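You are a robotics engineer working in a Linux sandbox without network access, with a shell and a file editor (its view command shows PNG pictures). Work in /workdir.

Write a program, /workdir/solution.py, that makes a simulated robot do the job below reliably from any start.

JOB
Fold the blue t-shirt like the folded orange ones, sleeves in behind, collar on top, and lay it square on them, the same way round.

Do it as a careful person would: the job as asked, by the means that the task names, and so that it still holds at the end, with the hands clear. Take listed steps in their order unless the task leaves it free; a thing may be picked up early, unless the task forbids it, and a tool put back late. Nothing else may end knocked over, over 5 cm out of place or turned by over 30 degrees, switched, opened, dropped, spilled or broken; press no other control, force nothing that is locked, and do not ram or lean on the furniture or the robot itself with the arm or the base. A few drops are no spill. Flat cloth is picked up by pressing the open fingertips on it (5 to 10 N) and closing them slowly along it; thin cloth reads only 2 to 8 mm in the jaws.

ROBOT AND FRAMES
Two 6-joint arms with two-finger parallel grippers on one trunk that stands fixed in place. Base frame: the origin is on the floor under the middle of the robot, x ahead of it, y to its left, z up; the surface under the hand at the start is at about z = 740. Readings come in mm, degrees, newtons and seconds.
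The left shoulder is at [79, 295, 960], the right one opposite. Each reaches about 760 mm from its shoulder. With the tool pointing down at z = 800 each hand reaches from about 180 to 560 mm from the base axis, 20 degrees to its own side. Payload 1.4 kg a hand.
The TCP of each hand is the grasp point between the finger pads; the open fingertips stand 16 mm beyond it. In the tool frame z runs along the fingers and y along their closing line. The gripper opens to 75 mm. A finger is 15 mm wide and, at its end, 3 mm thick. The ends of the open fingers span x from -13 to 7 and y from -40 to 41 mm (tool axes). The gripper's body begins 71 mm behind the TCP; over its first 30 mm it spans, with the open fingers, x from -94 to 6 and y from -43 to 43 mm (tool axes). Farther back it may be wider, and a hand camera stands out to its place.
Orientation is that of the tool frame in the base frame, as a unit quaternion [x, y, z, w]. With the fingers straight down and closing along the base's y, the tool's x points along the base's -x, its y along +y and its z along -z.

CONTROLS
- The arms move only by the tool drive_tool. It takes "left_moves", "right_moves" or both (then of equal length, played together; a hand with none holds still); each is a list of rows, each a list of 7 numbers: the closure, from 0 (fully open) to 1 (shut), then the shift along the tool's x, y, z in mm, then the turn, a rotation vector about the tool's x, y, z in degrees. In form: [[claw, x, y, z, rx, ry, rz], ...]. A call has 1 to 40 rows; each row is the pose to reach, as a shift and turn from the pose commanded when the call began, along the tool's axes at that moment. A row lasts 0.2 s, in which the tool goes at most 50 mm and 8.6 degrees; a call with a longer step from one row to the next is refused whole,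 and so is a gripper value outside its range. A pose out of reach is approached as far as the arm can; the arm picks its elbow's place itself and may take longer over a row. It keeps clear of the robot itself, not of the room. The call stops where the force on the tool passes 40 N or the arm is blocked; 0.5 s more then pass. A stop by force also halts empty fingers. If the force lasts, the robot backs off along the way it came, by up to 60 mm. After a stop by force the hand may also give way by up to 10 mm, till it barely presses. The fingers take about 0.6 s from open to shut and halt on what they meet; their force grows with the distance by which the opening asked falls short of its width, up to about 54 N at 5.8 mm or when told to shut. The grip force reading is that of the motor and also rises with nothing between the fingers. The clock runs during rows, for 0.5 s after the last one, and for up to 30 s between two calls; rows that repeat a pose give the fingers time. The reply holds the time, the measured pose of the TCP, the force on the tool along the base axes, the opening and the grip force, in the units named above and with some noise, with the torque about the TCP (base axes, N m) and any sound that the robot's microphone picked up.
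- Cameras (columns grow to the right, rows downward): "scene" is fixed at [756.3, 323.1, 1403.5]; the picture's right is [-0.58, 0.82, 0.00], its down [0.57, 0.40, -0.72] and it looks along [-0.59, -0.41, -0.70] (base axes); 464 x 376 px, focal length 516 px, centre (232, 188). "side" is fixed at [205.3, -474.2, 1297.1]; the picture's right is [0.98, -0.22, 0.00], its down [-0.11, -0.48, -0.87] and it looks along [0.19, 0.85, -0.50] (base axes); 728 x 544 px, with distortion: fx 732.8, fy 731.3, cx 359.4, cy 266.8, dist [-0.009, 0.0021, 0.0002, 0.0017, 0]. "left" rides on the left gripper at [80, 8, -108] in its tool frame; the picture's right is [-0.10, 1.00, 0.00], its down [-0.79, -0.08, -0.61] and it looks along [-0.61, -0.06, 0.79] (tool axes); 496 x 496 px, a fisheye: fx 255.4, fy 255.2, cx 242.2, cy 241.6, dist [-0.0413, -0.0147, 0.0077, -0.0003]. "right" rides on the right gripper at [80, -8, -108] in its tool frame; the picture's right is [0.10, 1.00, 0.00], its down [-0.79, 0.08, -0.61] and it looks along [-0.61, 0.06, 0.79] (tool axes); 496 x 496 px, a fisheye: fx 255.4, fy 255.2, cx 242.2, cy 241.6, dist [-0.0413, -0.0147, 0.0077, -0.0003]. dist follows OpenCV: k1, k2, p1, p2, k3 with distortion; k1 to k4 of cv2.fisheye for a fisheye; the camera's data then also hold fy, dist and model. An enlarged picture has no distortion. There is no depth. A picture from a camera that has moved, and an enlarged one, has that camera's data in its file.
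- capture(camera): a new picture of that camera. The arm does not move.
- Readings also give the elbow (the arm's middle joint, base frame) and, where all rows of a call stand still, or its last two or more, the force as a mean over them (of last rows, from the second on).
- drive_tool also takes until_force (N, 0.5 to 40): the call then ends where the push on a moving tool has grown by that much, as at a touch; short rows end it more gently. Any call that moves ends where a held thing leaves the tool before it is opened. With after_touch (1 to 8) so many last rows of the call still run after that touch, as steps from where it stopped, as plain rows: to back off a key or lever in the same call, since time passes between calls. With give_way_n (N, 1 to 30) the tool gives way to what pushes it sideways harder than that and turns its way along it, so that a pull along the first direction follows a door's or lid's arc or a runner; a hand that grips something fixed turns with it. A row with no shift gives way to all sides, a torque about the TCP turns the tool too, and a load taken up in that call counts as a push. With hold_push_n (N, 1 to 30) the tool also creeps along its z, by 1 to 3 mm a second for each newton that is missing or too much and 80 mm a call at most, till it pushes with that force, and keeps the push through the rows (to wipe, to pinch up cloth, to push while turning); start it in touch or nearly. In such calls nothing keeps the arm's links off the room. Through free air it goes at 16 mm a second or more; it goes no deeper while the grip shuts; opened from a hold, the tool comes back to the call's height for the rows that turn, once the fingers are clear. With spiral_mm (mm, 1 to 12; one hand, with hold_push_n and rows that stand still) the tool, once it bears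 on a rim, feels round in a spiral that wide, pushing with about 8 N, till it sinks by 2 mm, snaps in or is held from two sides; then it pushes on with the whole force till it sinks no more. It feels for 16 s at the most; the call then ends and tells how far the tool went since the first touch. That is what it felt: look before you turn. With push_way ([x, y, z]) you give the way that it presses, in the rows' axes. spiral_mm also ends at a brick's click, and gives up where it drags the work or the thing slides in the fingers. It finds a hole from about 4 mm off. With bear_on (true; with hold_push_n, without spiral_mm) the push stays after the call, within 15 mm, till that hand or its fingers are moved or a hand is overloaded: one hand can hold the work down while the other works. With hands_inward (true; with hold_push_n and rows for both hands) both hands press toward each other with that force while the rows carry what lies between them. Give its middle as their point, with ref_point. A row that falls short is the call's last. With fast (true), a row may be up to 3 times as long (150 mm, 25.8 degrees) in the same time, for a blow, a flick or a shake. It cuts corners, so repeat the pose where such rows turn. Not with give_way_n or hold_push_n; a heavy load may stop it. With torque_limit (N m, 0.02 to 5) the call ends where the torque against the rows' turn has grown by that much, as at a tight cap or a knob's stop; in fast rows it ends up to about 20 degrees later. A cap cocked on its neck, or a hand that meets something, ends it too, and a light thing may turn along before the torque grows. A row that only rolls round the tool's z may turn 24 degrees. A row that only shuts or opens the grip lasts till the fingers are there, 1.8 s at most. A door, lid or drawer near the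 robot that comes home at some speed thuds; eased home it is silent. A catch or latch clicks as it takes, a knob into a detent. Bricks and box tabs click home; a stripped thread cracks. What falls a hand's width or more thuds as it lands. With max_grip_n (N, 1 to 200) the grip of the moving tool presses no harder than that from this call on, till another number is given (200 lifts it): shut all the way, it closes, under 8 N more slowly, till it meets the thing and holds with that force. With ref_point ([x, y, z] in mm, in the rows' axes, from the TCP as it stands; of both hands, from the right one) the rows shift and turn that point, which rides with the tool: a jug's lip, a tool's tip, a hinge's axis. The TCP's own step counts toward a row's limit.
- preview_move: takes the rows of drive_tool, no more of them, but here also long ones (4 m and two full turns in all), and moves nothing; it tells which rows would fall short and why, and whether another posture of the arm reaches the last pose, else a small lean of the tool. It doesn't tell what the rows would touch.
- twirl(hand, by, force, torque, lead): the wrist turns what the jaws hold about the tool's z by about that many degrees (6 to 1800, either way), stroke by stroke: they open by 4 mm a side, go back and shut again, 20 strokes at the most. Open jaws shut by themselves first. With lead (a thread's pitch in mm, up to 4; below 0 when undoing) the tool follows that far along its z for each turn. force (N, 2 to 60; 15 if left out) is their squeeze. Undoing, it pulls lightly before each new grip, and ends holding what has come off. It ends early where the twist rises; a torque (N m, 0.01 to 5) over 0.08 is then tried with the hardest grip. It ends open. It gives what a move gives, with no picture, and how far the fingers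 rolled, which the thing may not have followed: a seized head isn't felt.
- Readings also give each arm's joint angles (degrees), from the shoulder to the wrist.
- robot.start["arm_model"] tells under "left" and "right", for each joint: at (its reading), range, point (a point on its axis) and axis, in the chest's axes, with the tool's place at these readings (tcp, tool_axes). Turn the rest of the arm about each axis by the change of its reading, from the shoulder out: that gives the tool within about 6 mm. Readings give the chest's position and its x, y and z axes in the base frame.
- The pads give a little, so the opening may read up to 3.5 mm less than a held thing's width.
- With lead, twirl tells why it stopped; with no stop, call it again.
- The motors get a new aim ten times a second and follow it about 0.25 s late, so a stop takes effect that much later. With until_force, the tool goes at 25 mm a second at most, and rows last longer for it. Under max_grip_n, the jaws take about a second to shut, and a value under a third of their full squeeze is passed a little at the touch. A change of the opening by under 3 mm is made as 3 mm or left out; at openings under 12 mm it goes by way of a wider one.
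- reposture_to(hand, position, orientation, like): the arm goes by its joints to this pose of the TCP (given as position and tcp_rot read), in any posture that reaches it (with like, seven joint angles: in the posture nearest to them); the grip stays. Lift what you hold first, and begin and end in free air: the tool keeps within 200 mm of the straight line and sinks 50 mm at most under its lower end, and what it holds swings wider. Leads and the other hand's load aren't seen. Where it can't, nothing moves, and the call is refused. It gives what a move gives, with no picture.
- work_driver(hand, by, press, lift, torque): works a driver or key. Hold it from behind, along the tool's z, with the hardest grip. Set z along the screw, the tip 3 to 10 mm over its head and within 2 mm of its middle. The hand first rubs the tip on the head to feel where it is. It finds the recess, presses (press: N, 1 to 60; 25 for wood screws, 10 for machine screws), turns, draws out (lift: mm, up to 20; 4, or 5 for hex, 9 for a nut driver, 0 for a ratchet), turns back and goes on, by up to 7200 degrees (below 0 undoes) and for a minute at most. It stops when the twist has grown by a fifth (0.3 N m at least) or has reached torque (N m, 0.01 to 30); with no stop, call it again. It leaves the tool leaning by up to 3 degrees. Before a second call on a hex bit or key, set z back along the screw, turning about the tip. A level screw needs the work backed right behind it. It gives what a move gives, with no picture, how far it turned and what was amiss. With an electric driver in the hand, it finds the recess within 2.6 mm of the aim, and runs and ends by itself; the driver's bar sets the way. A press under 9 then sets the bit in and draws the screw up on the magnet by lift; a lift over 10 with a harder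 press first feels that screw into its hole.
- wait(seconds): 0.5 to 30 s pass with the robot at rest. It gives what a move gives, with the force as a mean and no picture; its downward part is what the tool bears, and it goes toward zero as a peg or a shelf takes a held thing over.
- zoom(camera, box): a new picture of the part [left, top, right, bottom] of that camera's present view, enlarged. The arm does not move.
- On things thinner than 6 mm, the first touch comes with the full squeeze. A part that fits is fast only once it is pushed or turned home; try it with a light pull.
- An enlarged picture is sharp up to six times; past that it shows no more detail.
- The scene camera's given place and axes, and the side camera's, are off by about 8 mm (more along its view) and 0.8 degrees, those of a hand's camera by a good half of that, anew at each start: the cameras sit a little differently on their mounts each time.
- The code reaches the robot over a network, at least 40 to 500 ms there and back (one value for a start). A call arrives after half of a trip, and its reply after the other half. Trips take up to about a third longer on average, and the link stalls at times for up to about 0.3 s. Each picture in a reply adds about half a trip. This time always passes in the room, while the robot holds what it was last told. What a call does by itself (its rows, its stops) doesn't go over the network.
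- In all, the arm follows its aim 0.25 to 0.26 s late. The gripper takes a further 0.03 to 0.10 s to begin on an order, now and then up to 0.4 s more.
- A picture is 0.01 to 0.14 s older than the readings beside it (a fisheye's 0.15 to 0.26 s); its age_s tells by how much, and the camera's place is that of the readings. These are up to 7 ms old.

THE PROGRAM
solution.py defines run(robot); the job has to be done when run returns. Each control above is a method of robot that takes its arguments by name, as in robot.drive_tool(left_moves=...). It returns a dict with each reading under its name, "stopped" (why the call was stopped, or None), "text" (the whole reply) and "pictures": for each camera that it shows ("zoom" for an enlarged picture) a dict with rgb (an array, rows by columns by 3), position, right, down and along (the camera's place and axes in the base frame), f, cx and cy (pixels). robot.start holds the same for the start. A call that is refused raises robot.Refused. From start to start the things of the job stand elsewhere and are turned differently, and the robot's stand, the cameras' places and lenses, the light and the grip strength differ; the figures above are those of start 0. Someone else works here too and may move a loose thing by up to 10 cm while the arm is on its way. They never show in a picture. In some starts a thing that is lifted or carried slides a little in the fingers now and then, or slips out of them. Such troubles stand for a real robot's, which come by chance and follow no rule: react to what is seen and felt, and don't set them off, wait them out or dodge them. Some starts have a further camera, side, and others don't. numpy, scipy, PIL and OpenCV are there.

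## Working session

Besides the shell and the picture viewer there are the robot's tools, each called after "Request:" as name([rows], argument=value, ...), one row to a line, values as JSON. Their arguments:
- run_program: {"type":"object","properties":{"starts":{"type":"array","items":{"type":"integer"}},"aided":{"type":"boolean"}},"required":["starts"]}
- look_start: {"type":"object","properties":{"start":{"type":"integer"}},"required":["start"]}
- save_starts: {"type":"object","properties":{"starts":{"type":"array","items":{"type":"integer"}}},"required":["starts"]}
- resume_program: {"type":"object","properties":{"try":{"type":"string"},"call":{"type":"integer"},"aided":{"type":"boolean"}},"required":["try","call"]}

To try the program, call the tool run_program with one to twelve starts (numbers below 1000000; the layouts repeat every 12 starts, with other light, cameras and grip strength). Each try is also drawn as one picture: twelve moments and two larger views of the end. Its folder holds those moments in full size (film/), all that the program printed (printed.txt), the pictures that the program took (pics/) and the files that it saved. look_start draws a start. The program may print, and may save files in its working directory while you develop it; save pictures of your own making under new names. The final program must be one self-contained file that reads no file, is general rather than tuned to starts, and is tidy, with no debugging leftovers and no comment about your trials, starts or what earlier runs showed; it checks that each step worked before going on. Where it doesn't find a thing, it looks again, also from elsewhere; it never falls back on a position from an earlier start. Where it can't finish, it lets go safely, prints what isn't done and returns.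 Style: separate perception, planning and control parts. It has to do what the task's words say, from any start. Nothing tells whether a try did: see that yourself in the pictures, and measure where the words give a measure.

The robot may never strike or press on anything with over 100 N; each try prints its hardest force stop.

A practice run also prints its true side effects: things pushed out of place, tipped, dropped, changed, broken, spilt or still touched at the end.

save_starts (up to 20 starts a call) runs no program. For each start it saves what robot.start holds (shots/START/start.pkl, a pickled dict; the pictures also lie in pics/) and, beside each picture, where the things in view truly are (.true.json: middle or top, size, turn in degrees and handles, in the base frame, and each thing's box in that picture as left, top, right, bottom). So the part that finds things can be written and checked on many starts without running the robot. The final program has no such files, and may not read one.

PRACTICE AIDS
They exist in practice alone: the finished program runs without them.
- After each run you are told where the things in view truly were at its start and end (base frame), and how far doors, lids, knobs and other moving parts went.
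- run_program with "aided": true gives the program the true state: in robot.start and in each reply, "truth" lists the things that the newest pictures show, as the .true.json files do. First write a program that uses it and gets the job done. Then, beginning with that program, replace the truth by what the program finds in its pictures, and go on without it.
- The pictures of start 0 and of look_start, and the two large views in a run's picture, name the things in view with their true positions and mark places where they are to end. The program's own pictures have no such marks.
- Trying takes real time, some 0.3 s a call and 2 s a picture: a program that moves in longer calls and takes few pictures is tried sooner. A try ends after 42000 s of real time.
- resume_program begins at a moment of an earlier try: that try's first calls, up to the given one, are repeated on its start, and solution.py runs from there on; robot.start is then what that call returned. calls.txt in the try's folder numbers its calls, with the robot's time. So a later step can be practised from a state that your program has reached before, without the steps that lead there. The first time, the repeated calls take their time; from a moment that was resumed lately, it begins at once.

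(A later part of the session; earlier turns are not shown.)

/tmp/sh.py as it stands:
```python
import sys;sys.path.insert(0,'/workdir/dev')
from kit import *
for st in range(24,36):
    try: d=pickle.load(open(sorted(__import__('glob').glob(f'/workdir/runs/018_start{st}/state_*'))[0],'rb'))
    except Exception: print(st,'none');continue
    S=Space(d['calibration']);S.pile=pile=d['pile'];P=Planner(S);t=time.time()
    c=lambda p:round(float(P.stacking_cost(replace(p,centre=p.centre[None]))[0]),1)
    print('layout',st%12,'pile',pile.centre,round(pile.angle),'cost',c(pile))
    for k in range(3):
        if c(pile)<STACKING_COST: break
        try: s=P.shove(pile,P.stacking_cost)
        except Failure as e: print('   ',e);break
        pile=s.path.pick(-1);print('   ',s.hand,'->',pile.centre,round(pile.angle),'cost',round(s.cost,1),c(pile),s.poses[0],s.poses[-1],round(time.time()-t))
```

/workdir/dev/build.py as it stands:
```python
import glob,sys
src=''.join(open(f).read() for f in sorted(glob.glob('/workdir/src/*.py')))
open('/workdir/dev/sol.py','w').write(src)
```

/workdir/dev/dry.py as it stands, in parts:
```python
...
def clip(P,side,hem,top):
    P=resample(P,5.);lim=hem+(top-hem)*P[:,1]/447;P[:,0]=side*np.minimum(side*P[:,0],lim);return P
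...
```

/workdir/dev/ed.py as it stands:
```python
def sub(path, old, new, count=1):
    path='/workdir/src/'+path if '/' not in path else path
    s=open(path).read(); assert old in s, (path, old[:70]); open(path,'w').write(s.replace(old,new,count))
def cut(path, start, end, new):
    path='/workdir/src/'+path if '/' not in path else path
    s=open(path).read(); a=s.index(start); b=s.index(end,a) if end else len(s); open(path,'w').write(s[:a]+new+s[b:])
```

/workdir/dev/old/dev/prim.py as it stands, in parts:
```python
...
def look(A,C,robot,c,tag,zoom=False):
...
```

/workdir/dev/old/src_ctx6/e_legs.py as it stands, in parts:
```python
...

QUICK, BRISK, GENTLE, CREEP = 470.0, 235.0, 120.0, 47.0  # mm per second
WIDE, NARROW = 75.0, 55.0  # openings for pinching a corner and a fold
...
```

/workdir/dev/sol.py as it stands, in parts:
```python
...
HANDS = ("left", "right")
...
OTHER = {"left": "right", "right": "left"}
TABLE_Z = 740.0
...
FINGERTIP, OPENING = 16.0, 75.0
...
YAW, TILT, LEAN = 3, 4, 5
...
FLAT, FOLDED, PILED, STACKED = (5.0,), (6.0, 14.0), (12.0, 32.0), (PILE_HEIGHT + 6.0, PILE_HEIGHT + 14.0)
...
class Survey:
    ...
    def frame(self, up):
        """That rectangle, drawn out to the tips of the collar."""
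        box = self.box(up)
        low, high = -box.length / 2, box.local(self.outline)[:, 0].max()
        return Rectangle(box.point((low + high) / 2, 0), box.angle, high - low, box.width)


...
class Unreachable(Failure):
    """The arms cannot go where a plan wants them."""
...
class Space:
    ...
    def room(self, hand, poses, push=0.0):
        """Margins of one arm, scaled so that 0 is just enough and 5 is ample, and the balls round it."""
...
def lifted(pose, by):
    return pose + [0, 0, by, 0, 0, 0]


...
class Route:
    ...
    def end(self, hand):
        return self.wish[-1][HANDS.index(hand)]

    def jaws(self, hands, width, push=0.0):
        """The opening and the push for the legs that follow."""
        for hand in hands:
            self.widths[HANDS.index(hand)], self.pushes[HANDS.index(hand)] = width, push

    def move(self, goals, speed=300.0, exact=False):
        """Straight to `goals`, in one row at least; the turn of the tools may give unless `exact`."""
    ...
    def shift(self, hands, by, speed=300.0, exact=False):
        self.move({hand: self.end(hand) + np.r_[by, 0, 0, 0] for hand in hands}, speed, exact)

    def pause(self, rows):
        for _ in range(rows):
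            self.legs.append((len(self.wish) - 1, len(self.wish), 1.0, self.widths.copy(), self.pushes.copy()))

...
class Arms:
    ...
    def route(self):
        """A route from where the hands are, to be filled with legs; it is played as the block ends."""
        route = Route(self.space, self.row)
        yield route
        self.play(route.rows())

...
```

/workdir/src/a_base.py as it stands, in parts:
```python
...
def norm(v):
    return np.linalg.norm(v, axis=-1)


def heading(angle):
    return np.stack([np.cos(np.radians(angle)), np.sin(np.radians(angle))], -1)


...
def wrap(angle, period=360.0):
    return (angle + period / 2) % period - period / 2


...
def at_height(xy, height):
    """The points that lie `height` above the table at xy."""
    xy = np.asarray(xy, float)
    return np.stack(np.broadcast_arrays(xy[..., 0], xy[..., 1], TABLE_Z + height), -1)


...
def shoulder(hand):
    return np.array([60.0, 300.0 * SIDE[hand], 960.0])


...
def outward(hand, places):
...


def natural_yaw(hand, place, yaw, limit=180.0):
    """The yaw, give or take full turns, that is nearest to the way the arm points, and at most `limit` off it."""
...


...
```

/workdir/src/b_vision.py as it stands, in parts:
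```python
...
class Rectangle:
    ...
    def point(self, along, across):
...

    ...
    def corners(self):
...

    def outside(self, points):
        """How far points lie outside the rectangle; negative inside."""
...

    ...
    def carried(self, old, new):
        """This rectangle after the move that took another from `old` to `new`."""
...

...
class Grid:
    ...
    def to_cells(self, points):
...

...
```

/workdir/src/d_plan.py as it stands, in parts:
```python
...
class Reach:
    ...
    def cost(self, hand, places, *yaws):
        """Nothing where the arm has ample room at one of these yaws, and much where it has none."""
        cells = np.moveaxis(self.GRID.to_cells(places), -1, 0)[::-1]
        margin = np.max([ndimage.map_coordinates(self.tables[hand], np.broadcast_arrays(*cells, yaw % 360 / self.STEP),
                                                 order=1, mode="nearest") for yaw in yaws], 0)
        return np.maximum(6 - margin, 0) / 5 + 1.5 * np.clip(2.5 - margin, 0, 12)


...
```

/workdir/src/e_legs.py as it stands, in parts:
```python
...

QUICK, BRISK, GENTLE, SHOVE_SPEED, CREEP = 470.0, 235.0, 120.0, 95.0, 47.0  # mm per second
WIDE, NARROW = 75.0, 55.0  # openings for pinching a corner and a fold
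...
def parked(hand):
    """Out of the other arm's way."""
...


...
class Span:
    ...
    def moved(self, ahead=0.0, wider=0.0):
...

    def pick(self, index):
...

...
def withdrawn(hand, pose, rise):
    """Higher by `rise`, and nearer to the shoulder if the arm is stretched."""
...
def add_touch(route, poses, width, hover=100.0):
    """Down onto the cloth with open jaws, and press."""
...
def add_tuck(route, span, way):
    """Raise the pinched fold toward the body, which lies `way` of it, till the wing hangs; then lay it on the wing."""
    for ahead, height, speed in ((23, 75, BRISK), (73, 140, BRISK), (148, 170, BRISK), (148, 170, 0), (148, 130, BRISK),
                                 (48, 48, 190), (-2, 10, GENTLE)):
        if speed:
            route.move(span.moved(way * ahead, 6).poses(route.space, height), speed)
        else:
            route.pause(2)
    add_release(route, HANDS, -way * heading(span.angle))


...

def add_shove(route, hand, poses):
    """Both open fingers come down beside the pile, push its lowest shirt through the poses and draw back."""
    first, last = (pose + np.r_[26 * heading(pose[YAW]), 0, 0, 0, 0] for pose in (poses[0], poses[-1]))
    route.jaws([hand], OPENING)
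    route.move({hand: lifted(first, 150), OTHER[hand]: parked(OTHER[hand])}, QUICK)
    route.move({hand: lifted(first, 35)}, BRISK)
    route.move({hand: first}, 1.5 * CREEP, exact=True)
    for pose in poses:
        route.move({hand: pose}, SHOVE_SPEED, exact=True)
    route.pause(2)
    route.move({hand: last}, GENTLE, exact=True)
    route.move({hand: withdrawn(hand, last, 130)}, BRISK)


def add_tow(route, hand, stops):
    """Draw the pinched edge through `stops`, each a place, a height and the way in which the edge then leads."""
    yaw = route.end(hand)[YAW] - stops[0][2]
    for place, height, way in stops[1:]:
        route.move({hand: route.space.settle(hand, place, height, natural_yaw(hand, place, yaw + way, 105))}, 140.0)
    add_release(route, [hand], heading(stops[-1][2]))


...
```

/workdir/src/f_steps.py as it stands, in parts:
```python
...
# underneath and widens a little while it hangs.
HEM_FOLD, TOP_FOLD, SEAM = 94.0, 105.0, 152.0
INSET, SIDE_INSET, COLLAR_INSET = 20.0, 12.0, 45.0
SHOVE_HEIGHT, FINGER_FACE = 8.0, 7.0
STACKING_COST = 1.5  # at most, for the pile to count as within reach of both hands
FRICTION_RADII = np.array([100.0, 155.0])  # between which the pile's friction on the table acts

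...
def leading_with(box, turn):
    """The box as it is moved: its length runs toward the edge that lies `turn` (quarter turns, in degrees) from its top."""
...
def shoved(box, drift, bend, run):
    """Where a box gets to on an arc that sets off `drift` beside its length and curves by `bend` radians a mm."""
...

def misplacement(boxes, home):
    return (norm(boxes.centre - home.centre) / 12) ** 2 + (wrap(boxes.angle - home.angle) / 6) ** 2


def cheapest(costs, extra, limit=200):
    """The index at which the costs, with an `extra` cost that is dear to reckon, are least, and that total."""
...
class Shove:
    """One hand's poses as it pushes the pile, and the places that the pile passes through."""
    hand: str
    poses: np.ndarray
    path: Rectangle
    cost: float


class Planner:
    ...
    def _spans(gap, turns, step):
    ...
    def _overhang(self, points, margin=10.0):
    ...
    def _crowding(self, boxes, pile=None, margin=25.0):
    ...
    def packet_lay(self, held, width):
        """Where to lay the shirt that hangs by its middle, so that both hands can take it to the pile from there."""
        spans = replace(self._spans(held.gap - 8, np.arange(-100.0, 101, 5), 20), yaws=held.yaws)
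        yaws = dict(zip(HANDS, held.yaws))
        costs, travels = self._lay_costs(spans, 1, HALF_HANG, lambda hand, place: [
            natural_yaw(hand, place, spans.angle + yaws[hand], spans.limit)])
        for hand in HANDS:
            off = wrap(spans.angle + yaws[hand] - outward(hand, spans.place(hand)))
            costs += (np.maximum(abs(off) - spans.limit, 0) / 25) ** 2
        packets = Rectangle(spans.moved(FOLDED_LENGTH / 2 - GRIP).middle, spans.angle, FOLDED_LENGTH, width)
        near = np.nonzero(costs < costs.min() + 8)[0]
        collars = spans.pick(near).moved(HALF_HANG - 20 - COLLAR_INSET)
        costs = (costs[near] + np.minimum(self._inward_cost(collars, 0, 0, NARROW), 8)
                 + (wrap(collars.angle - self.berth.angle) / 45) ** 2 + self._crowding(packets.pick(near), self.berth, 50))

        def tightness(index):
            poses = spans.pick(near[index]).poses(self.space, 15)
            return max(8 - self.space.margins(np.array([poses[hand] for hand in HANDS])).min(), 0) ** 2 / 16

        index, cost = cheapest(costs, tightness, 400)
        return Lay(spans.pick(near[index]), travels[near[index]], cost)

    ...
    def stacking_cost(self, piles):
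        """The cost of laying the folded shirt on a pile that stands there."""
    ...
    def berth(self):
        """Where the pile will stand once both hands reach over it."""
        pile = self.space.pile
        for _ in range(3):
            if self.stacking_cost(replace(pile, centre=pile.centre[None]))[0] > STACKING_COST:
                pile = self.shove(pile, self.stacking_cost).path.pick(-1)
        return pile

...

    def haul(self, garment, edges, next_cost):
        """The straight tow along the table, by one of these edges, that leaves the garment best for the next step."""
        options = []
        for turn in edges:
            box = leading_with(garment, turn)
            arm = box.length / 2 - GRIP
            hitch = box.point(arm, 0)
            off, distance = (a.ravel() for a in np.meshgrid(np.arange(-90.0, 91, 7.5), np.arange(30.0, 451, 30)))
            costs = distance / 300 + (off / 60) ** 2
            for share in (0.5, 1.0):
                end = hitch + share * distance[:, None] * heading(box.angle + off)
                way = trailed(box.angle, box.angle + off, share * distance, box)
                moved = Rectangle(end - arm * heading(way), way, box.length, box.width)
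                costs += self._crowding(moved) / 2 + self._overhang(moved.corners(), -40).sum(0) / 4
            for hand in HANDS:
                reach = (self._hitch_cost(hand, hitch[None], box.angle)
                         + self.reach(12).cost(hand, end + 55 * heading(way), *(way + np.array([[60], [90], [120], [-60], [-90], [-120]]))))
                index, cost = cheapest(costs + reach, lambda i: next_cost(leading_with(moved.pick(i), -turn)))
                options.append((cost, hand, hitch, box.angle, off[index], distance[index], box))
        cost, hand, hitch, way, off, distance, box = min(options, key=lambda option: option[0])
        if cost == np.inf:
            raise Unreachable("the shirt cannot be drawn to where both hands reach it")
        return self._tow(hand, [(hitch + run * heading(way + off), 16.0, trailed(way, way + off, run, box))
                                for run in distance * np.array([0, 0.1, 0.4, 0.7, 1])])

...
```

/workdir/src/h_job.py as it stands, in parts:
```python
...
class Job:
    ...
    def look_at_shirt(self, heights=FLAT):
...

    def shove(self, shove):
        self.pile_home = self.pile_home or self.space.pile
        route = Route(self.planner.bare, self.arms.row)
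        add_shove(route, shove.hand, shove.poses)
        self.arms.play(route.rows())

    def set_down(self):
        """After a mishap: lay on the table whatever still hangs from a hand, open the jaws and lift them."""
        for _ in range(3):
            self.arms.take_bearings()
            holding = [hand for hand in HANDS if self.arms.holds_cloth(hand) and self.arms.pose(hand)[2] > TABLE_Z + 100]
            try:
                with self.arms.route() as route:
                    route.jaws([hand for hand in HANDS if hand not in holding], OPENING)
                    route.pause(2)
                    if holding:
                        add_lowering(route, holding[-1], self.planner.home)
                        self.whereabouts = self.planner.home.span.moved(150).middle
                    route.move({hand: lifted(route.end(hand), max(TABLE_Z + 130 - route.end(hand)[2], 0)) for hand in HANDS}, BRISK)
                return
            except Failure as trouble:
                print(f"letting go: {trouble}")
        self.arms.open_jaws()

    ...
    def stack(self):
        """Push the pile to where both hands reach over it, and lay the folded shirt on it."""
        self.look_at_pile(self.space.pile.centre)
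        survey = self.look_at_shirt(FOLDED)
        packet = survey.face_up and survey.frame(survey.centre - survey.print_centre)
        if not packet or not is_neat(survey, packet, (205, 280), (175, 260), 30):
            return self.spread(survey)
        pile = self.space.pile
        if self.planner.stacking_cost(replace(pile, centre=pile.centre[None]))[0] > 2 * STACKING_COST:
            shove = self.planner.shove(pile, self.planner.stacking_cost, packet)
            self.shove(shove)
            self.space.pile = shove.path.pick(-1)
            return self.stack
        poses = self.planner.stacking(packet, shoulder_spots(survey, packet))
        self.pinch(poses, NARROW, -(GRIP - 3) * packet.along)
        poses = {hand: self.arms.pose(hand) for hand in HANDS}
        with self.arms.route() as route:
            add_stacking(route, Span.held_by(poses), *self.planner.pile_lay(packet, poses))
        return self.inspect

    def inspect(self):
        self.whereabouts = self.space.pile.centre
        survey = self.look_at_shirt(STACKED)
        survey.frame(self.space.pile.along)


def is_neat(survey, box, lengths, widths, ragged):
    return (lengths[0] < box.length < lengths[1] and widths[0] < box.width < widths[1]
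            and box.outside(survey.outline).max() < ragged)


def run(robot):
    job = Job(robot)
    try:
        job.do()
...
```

```bash
cd /workdir
cd dev && python3 - <<'E'
from ed import *
cut('e_legs.py','def add_shove(','def add_tow(','''def backed(pose):
    """The pose of a shoving hand before it meets the pile."""
    return pose + np.concatenate([32 * heading(pose[..., YAW]), 0 * pose[..., 2:]], -1)


def add_shove(route, hand, poses):
    """Both open fingers skim the table, push the pile's lowest shirt through the poses and draw back."""
    route.move({hand: backed(poses[0])}, CREEP, exact=True)
    for pose in poses:
        route.move({hand: pose}, GENTLE, exact=True)
    route.pause(2)
    route.move({hand: lifted(backed(poses[-1]), 10)}, GENTLE, exact=True)
    route.shift([hand], [0, 0, 80], BRISK)
    route.move({hand: withdrawn(hand, route.end(hand), 60)}, BRISK)


''')
sub('e_legs.py',"QUICK, BRISK, GENTLE, SHOVE_SPEED, CREEP = 470.0, 235.0, 120.0, 95.0, 47.0","QUICK, BRISK, GENTLE, CREEP = 470.0, 235.0, 120.0, 47.0")
cut('f_steps.py','    def shove(self','    def haul(','''    def shove(self, pile, goal_cost, garment=None, reversible=False):
        """The push on one side of the pile that leaves it best placed, keeping clear of the garment's box."""
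        drift, bend, run = (a.ravel() for a in np.meshgrid(np.arange(-16.0, 17, 4), np.linspace(-1 / 300, 1 / 300, 21),
                                                           np.arange(15.0, 601, 10)))
        shoves = []
        for turn in (90, -90, 0, 180):
            box = leading_with(pile, turn)
            ends = shoved(box, drift, bend, run)
            costs = goal_cost(leading_with(ends, -turn)) + run / 300 + (drift / 20) ** 2 + (bend * 400) ** 2
            for share in (0.0, 0.5, 1.0):
                boxes = shoved(box, drift, bend, share * run)
                wrists = boxes.point(-box.length / 2 - 50, push_offsets(box, drift, bend).mean(0)[:, None])
                costs += np.min([np.maximum(norm(wrists - shoulder(hand)[:2]) - 540, 0) / 8
                                 + np.maximum(abs(wrap(boxes.angle + 180 - outward(hand, wrists))) - 112, 0) / 2
                                 for hand in HANDS], 0)
                costs += share * (self._overhang(boxes.corners(), 15).sum(0) + (self._crowding(boxes, garment) if garment else 0))

            def effort(i):
                cost = self._shoving(box, drift[i], bend[i], run[i], garment)[0]
                if reversible and cost < np.inf:
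                    cost += self._shoving(leading_with(ends.pick(i), 180), drift[i], -bend[i], run[i])[0]
                return cost

            i, cost = cheapest(costs, effort, 250)
            path = leading_with(shoved(box, drift[i], bend[i], np.linspace(0, run[i], 5)), -turn)
            shoves.append(Shove(*self._shoving(box, drift[i], bend[i], run[i], garment)[1:], path, cost))
        useful = [shove for shove in shoves if shove.cost < np.inf and np.diff(goal_cost(shove.path)[[0, -1]]) < -0.3]
        if not useful:
            raise Unreachable("the pile cannot be pushed to where it is wanted")
        return min(useful, key=lambda shove: shove.cost)

    def _shoving(self, box, drift, bend, run, garment=None):
        """The cost, the hand and the poses of the best way to push the box along this arc."""
        boxes, acts = shoved(box, drift, bend, np.linspace(0, run + SHOVE_LAG, int(run / 46) + 2)), push_offsets(box, drift, bend)
        offsets, tilts, leans = (a.ravel()[:, None] for a in np.meshgrid(acts.mean() + np.arange(-24.0, 25, 12),
                                                                         [-14.0, -9.0, -4.0], [0.0, 3.0, -3.0]))
        places = boxes.point(-box.length / 2 - FINGER_FACE, offsets[..., None])
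        costs = (((acts - offsets) / 30) ** 4 + abs(leans) / 4 + (tilts + 14) / 15).max(1)
        costs[abs(offsets[:, 0]) > box.width / 2 - OPENING / 2 - 20] = np.inf
        ways = []
        for hand in HANDS:
            poses = np.stack(np.broadcast_arrays(*np.moveaxis(at_height(places, 0.0), -1, 0),
                                                 natural_yaw(hand, places, boxes.angle + 180), tilts, leans), -1)
            least = self.bare.room(hand, np.concatenate([backed(poses[:, :1]), poses], 1))[0].min((1, 2))
            if garment:
                least = np.minimum(least, garment.outside(backed(poses[:, 0])) - 35)
            totals = np.where(least > 1.5, costs + np.maximum(6 - least, 0) / 4, np.inf)
            ways.append((totals.min(), hand, poses[totals.argmin()]))
        return min(ways, key=lambda way: way[0])

''')
sub('f_steps.py',"pile = self.shove(pile, self.stacking_cost).path","pile = self.shove(pile, self.stacking_cost, reversible=True).path")
sub('f_steps.py',"SHOVE_HEIGHT, FINGER_FACE = 8.0, 7.0","FINGER_FACE, SHOVE_LAG = 7.0, 12.0  # from the fingertips' middle to their flat side; how far they trail when pushing")
sub('f_steps.py','''def misplacement(''','''def push_offsets(box, drift, bend):
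    """Between which places, left of its rear side's middle, a push has to act for the box to follow that arc."""
    return -np.multiply.outer(FRICTION_RADII ** 2, bend) - box.length / 2 * np.sin(np.radians(drift))


def misplacement(''')
cut('h_job.py','    def shove(self','    def set_down','''    def shove(self, shove):
        """Feel for the table beside the pile, then push along it."""
        hand, first = shove.hand, backed(shove.poses[0])
        self.pile_home = self.pile_home or self.space.pile
        with self.arms.route() as route:
            route.jaws([hand], OPENING)
            route.move({hand: withdrawn(hand, lifted(first, 100), 60), OTHER[hand]: parked(OTHER[hand])}, QUICK)
            add_touch(route, {hand: first}, OPENING)
        sink = np.clip(self.arms.pose(hand)[2] - TABLE_Z, -14, 3) - 4
        self.space.pile = None
        try:
            with self.arms.route() as route:
                add_shove(route, hand, lifted(shove.poses, sink))
        finally:
            self.space.pile = shove.path.pick(-1)

''')
sub('h_job.py','''            shove = self.planner.shove(pile, self.planner.stacking_cost, packet)
            self.shove(shove)
            self.space.pile = shove.path.pick(-1)
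''','''            self.shove(self.planner.shove(pile, self.planner.stacking_cost, packet, reversible=True))
''')
cut('h_job.py','    def inspect(self','def is_neat','''    def inspect(self):
        self.whereabouts = self.space.pile.centre
        packet = self.look_at_shirt(STACKED).frame(self.space.pile.along)
        for _ in range(3):
            if not self.pile_home or misplacement(self.space.pile, self.pile_home) < 4:
                break
            pile = self.space.pile
            self.shove(self.planner.shove(pile, lambda moved: misplacement(moved, self.pile_home)))
            self.whereabouts = self.space.pile.centre
            old, packet = packet, self.look_at_shirt(STACKED).frame(self.space.pile.along)
            self.space.pile = pile.carried(old, packet)


''')
sub('f_steps.py',"HEM_FOLD, TOP_FOLD, SEAM = 94.0, 105.0, 152.0","HEM_FOLD, TOP_FOLD, SEAM = 98.0, 106.0, 152.0")
sub('e_legs.py',"span.moved(way * ahead, 6)","span.moved(way * ahead, 12)")
sub('f_steps.py',"self._spans(held.gap - 8,","self._spans(held.gap - 4,")
E
cd .. && python3 dev/build.py && sed -i 's/P.shove(pile,P.stacking_cost)/P.shove(pile,P.stacking_cost,reversible=True)/' /tmp/sh.py && python3 /tmp/sh.py
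```

```text
layout 0 pile [ 535.5 -314. ] -2 cost 11.3
    right -> [ 489.  -145.5] 8 cost 4.5 0.0 [ 546.7 -423.3  740.   -91.6   -4.     3. ] [ 516.1 -239.6  740.   -80.9   -4.     3. ] 14
layout 1 pile [ 431.7 -376.7] 9 cost 9.7
    right -> [ 410.3 -243.4] 9 cost 0.5 0.0 [ 449.2 -486.2  740.   -80.9  -14.     0. ] [ 426.  -341.   740.   -80.9  -14.     0. ] 10
layout 2 pile [ 489.1 -411.1] -17 cost 14.0
    right -> [ 469.8 -179. ] 10 cost 2.9 0.0 [ 492.5 -525.2  740.  -106.7   -9.     0. ] [ 523.1 -266.5  740.   -78.4   -9.     0. ] 15
layout 3 pile [ 411.8 -335.4] -5 cost 8.9
    right -> [ 421.5 -200.8] -3 cost 0.5 0.0 [ 407.  -445.4  740.   -95.4  -14.     0. ] [ 422.7 -298.9  740.   -92.6  -14.     0. ] 9
28 none
layout 5 pile [598.5  73.2] 32 cost 9.8
    the pile cannot be pushed to where it is wanted
layout 6 pile [ 530.  -458.8] -15 cost 16.4
    the pile cannot be pushed to where it is wanted
layout 7 pile [ 418.4 -412.1] -11 cost 12.0
    right -> [ 423.5 -207.5] 0 cost 0.9 0.0 [ 420.9 -522.6  740.  -101.3  -14.     0. ] [ 448.7 -302.9  740.   -88.9  -14.     0. ] 8
layout 8 pile [ 104.1 -692.5] -31 cost 19.3
    the pile cannot be pushed to where it is wanted
layout 9 pile [ 488.6 -359.9] -26 cost 13.1
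    right -> [ 474.2 -157.4] 2 cost 6.2 0.0 [ 491.5 -484.1  740.  -115.6  -14.     0. ] [ 533.1 -253.2  740.   -86.6  -14.     0. ] 16
layout 10 pile [ 441.2 -337.3] 25 cost 7.8
    right -> [ 412.4 -257.3] 23 cost 0.7 0.0 [ 464.6 -448.1  740.   -65.4   -9.     0. ] [ 428.4 -357.5  740.   -67.2   -9.     0. ] 12
layout 11 pile [ 549.8 -276.8] -21 cost 12.0
    the pile cannot be pushed to where it is wanted
```

```bash
cd /workdir/dev && python3 - <<'E'
from ed import *
cut('f_steps.py','    def shove(self','    def haul(','''    def shove(self, pile, goal_cost, garment=None, reversible=False):
        """The push on one side of the pile that leaves it best placed, keeping clear of the garment's box."""
        drift, bend, run = (a.ravel() for a in np.meshgrid(np.arange(-20.0, 21, 4), np.linspace(-1 / 200, 1 / 200, 25),
                                                           np.arange(15.0, 601, 10)))
        shoves = []
        for turn in (90, -90, 0, 180):
            box = leading_with(pile, turn)
            ends = shoved(box, drift, bend, run)
            gains = goal_cost(pile) - goal_cost(leading_with(ends, -turn))
            costs = np.where(gains > 0.3, run / 300 + (drift / 20) ** 2 + (bend * 300) ** 2 - gains, np.inf)
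            for share in (0.0, 0.5, 1.0):
                boxes = shoved(box, drift, bend, share * run)
                places = boxes.point(-box.length / 2, push_offsets(box, drift, bend).mean(0)[:, None])
                costs += np.min([np.maximum(norm(places - shoulder(hand)[:2]) - 560, 0) / 15
                                 + np.maximum(abs(wrap(boxes.angle + 180 - outward(hand, places))) - 130, 0) / 2
                                 for hand in HANDS], 0)
                costs += share * (self._overhang(boxes.corners(), 15).sum(0) + (self._crowding(boxes, garment) if garment else 0))

            def effort(i):
                cost = self._shoving(box, drift[i], bend[i], run[i], garment).cost
                if reversible and cost < np.inf:
                    cost += self._shoving(leading_with(ends.pick(i), 180), drift[i], -bend[i], run[i]).cost
                return cost

            i, cost = cheapest(costs, effort, 250)
            shove = self._shoving(box, drift[i], bend[i], run[i], garment)
            shoves.append(replace(shove, end=leading_with(shove.end, -turn), goal=leading_with(shove.goal, -turn), cost=cost))
        best = min(shoves, key=lambda shove: shove.cost)
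        if best.cost == np.inf:
            raise Unreachable("the pile cannot be pushed to where it is wanted")
        return best

    def _shoving(self, box, drift, bend, run, garment=None):
        """The best way to push the box along this arc: with both fingers, which steer it, or with a single leaning tip,
        which reaches farther but may only go a short way before the next look."""
        def poses_for(hand, distance):
            boxes = shoved(box, drift, bend, np.linspace(0, distance + SHOVE_LAG, int(distance / 46) + 2))
            places = boxes.point(-box.length / 2 - FINGER_FACE, offsets[..., None])
            yaws = natural_yaw(hand, places, boxes.angle + 180, np.where(leans > 0, 105, 180))
            poses = np.broadcast_arrays(*np.moveaxis(at_height(places, 0.0), -1, 0), yaws, tilts,
                                        leans * np.sign(outward(hand, places) - yaws)[:, :1])
            return np.stack(poses, -1), abs(wrap(yaws - boxes.angle - 180)).max(1)

        acts = push_offsets(box, drift, bend)
        variants = [*itertools.product(range(-24, 25, 12), (-14, -8), [0]), *itertools.product([0], [-12], (10, 22, 35))]
        offsets, tilts, leans = (variants + np.array([acts.mean(), 0, 0])).T[..., None]
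        costs = (np.where(leans > 0, 1.0 + leans / 35, ((acts - offsets) / 30) ** 4) + (tilts + 14) / 15).max(1)
        fits = (abs(offsets) < box.width / 2 - np.where(leans > 0, 25, 60))[:, 0]
        ways = []
        for hand in HANDS:
            poses, askew = poses_for(hand, run)
            least = self.bare.room(hand, np.concatenate([backed(poses[:, :1]), poses], 1))[0].min((1, 2))
            if garment:
                least = np.minimum(least, garment.outside(backed(poses[:, 0])) - 35)
            totals = np.where(fits & (least > 1.5) & (askew < 35), costs + np.maximum(6 - least, 0) / 4, np.inf)
            ways.append((totals.min(), hand, totals.argmin()))
        cost, hand, variant = min(ways)
        width, stroke = (0.0, run / np.ceil(run / 110)) if leans[variant] else (OPENING, run)
        return Shove(hand, width, poses_for(hand, stroke)[0][variant], shoved(box, drift, bend, stroke),
                     shoved(box, drift, bend, run), cost)

''')
sub('f_steps.py','''    """One hand's poses as it pushes the pile, and the places that the pile passes through."""
    hand: str
    poses: np.ndarray
    path: Rectangle
''','''    """One hand's opening and poses as it pushes the pile, where that ends, and where it is bound for."""
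    hand: str
    width: float
    poses: np.ndarray
    end: Rectangle
    goal: Rectangle
''')
sub('f_steps.py',"np.array([100.0, 155.0])","np.array([75.0, 115.0])")
sub('f_steps.py',"            if self.stacking_cost(replace(pile, centre=pile.centre[None]))[0] > STACKING_COST:","            if self.stacking_cost(pile) > STACKING_COST:")
sub('f_steps.py',"reversible=True).path.pick(-1)","reversible=True).goal")
sub('h_job.py',"self.planner.stacking_cost(replace(pile, centre=pile.centre[None]))[0] > 2 * STACKING_COST","self.planner.stacking_cost(pile) > STACKING_COST")
sub('h_job.py',"self.space.pile = shove.path.pick(-1)","self.space.pile = shove.end")
sub('h_job.py',"            route.jaws([hand], OPENING)\n            route.move({hand: withdrawn","            route.jaws([hand], shove.width)\n            route.move({hand: withdrawn")
sub('h_job.py',"add_touch(route, {hand: first}, OPENING)","add_touch(route, {hand: first}, shove.width)")
sub('d_plan.py','''        cells = np.moveaxis(self.GRID.to_cells(places), -1, 0)[::-1]
''','''        cells = np.moveaxis(self.GRID.to_cells(np.atleast_2d(places)), -1, 0)[::-1]
''')
E
cd .. && python3 dev/build.py && sed -i 's/s.path.pick(-1)/s.goal/; s/c=lambda.*/c=lambda p:round(float(P.stacking_cost(p)[0]),1)/; s/s.hand,/s.hand,s.width,/' /tmp/sh.py && python3 /tmp/sh.py
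```

```text
layout 0 pile [ 535.5 -314. ] -2 cost 11.3
    right 0.0 -> [ 494.9 -154.6] 14 cost -8.3 0.0 [ 562.3 -423.7  740.   -91.6  -12.    10. ] [ 561.3 -325.5  740.   -82.6  -12.    10. ] 8
layout 1 pile [ 431.7 -376.7] 9 cost 9.7
    right 75.0 -> [ 410.3 -243.4] 9 cost -9.3 0.0 [ 449.2 -486.2  740.   -80.9  -14.     0. ] [ 426.  -341.   740.   -80.9  -14.     0. ] 7
layout 2 pile [ 489.1 -411.1] -17 cost 14.0
    right 75.0 -> [ 475.1 -141.8] 23 cost -12.5 0.0 [ 480.5 -521.6  740.  -106.7  -14.     0. ] [ 536.5 -219.7  740.   -65.6  -14.     0. ] 10
layout 3 pile [ 411.8 -335.4] -5 cost 8.9
    right 75.0 -> [ 420.8 -200.7] -2 cost -8.5 0.0 [ 405.2 -445.2  740.   -95.4  -14.     0. ] [ 421.4 -298.7  740.   -91.9  -14.     0. ] 8
28 none
layout 5 pile [598.5  73.2] 32 cost 9.8
    the pile cannot be pushed to where it is wanted
layout 6 pile [ 530.  -458.8] -15 cost 16.4
    right 0.0 -> [ 489.5 -159.8] 14 cost -13.1 0.0 [ 530.9 -572.5  740.  -104.8  -12.    22. ] [ 555.1 -456.8  740.   -94.   -12.    22. ] 12
layout 7 pile [ 418.4 -412.1] -11 cost 12.0
    right 75.0 -> [ 426.5 -197.6] -1 cost -11.2 0.0 [ 411.9 -520.8  740.  -101.3  -14.     0. ] [ 439.9 -293.5  740.   -90.4  -14.     0. ] 8
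layout 8 pile [ 104.1 -692.5] -31 cost 19.3
    right 0.0 -> [ 391.6 -309.4] 97 cost -6.1 5.9 [ -44.  -693.1  740.  -209.8  -12.    10. ] [  79.3 -750.8  740.  -186.9  -12.    10. ] 10
    the pile cannot be pushed to where it is wanted
layout 9 pile [ 488.6 -359.9] -26 cost 13.1
    right 75.0 -> [ 472.7 -149. ] 10 cost -10.5 0.0 [ 484.9 -480.9  740.  -115.6  -14.     0. ] [ 539.4 -235.7  740.   -77.7  -14.     0. ] 9
layout 10 pile [ 441.2 -337.3] 25 cost 7.8
    right 75.0 -> [ 411.1 -268.6] 23 cost -7.1 0.0 [ 472.8 -444.4  740.   -65.4   -8.     0. ] [ 434.1 -365.7  740.   -67.5   -8.     0. ] 10
layout 11 pile [ 549.8 -276.8] -21 cost 12.0
    the pile cannot be pushed to where it is wanted
```

```bash
cd /workdir; ls; wc -l src/*.py
```

```text
dev
pics
runs
shots
solution.py
src
start0
  175 src/a_base.py
  297 src/b_vision.py
  110 src/c_survey.py
  107 src/c_tshirt.py
  260 src/d_plan.py
  219 src/e_legs.py
  452 src/f_steps.py
   97 src/g_control.py
  268 src/h_job.py
 1985 total
```

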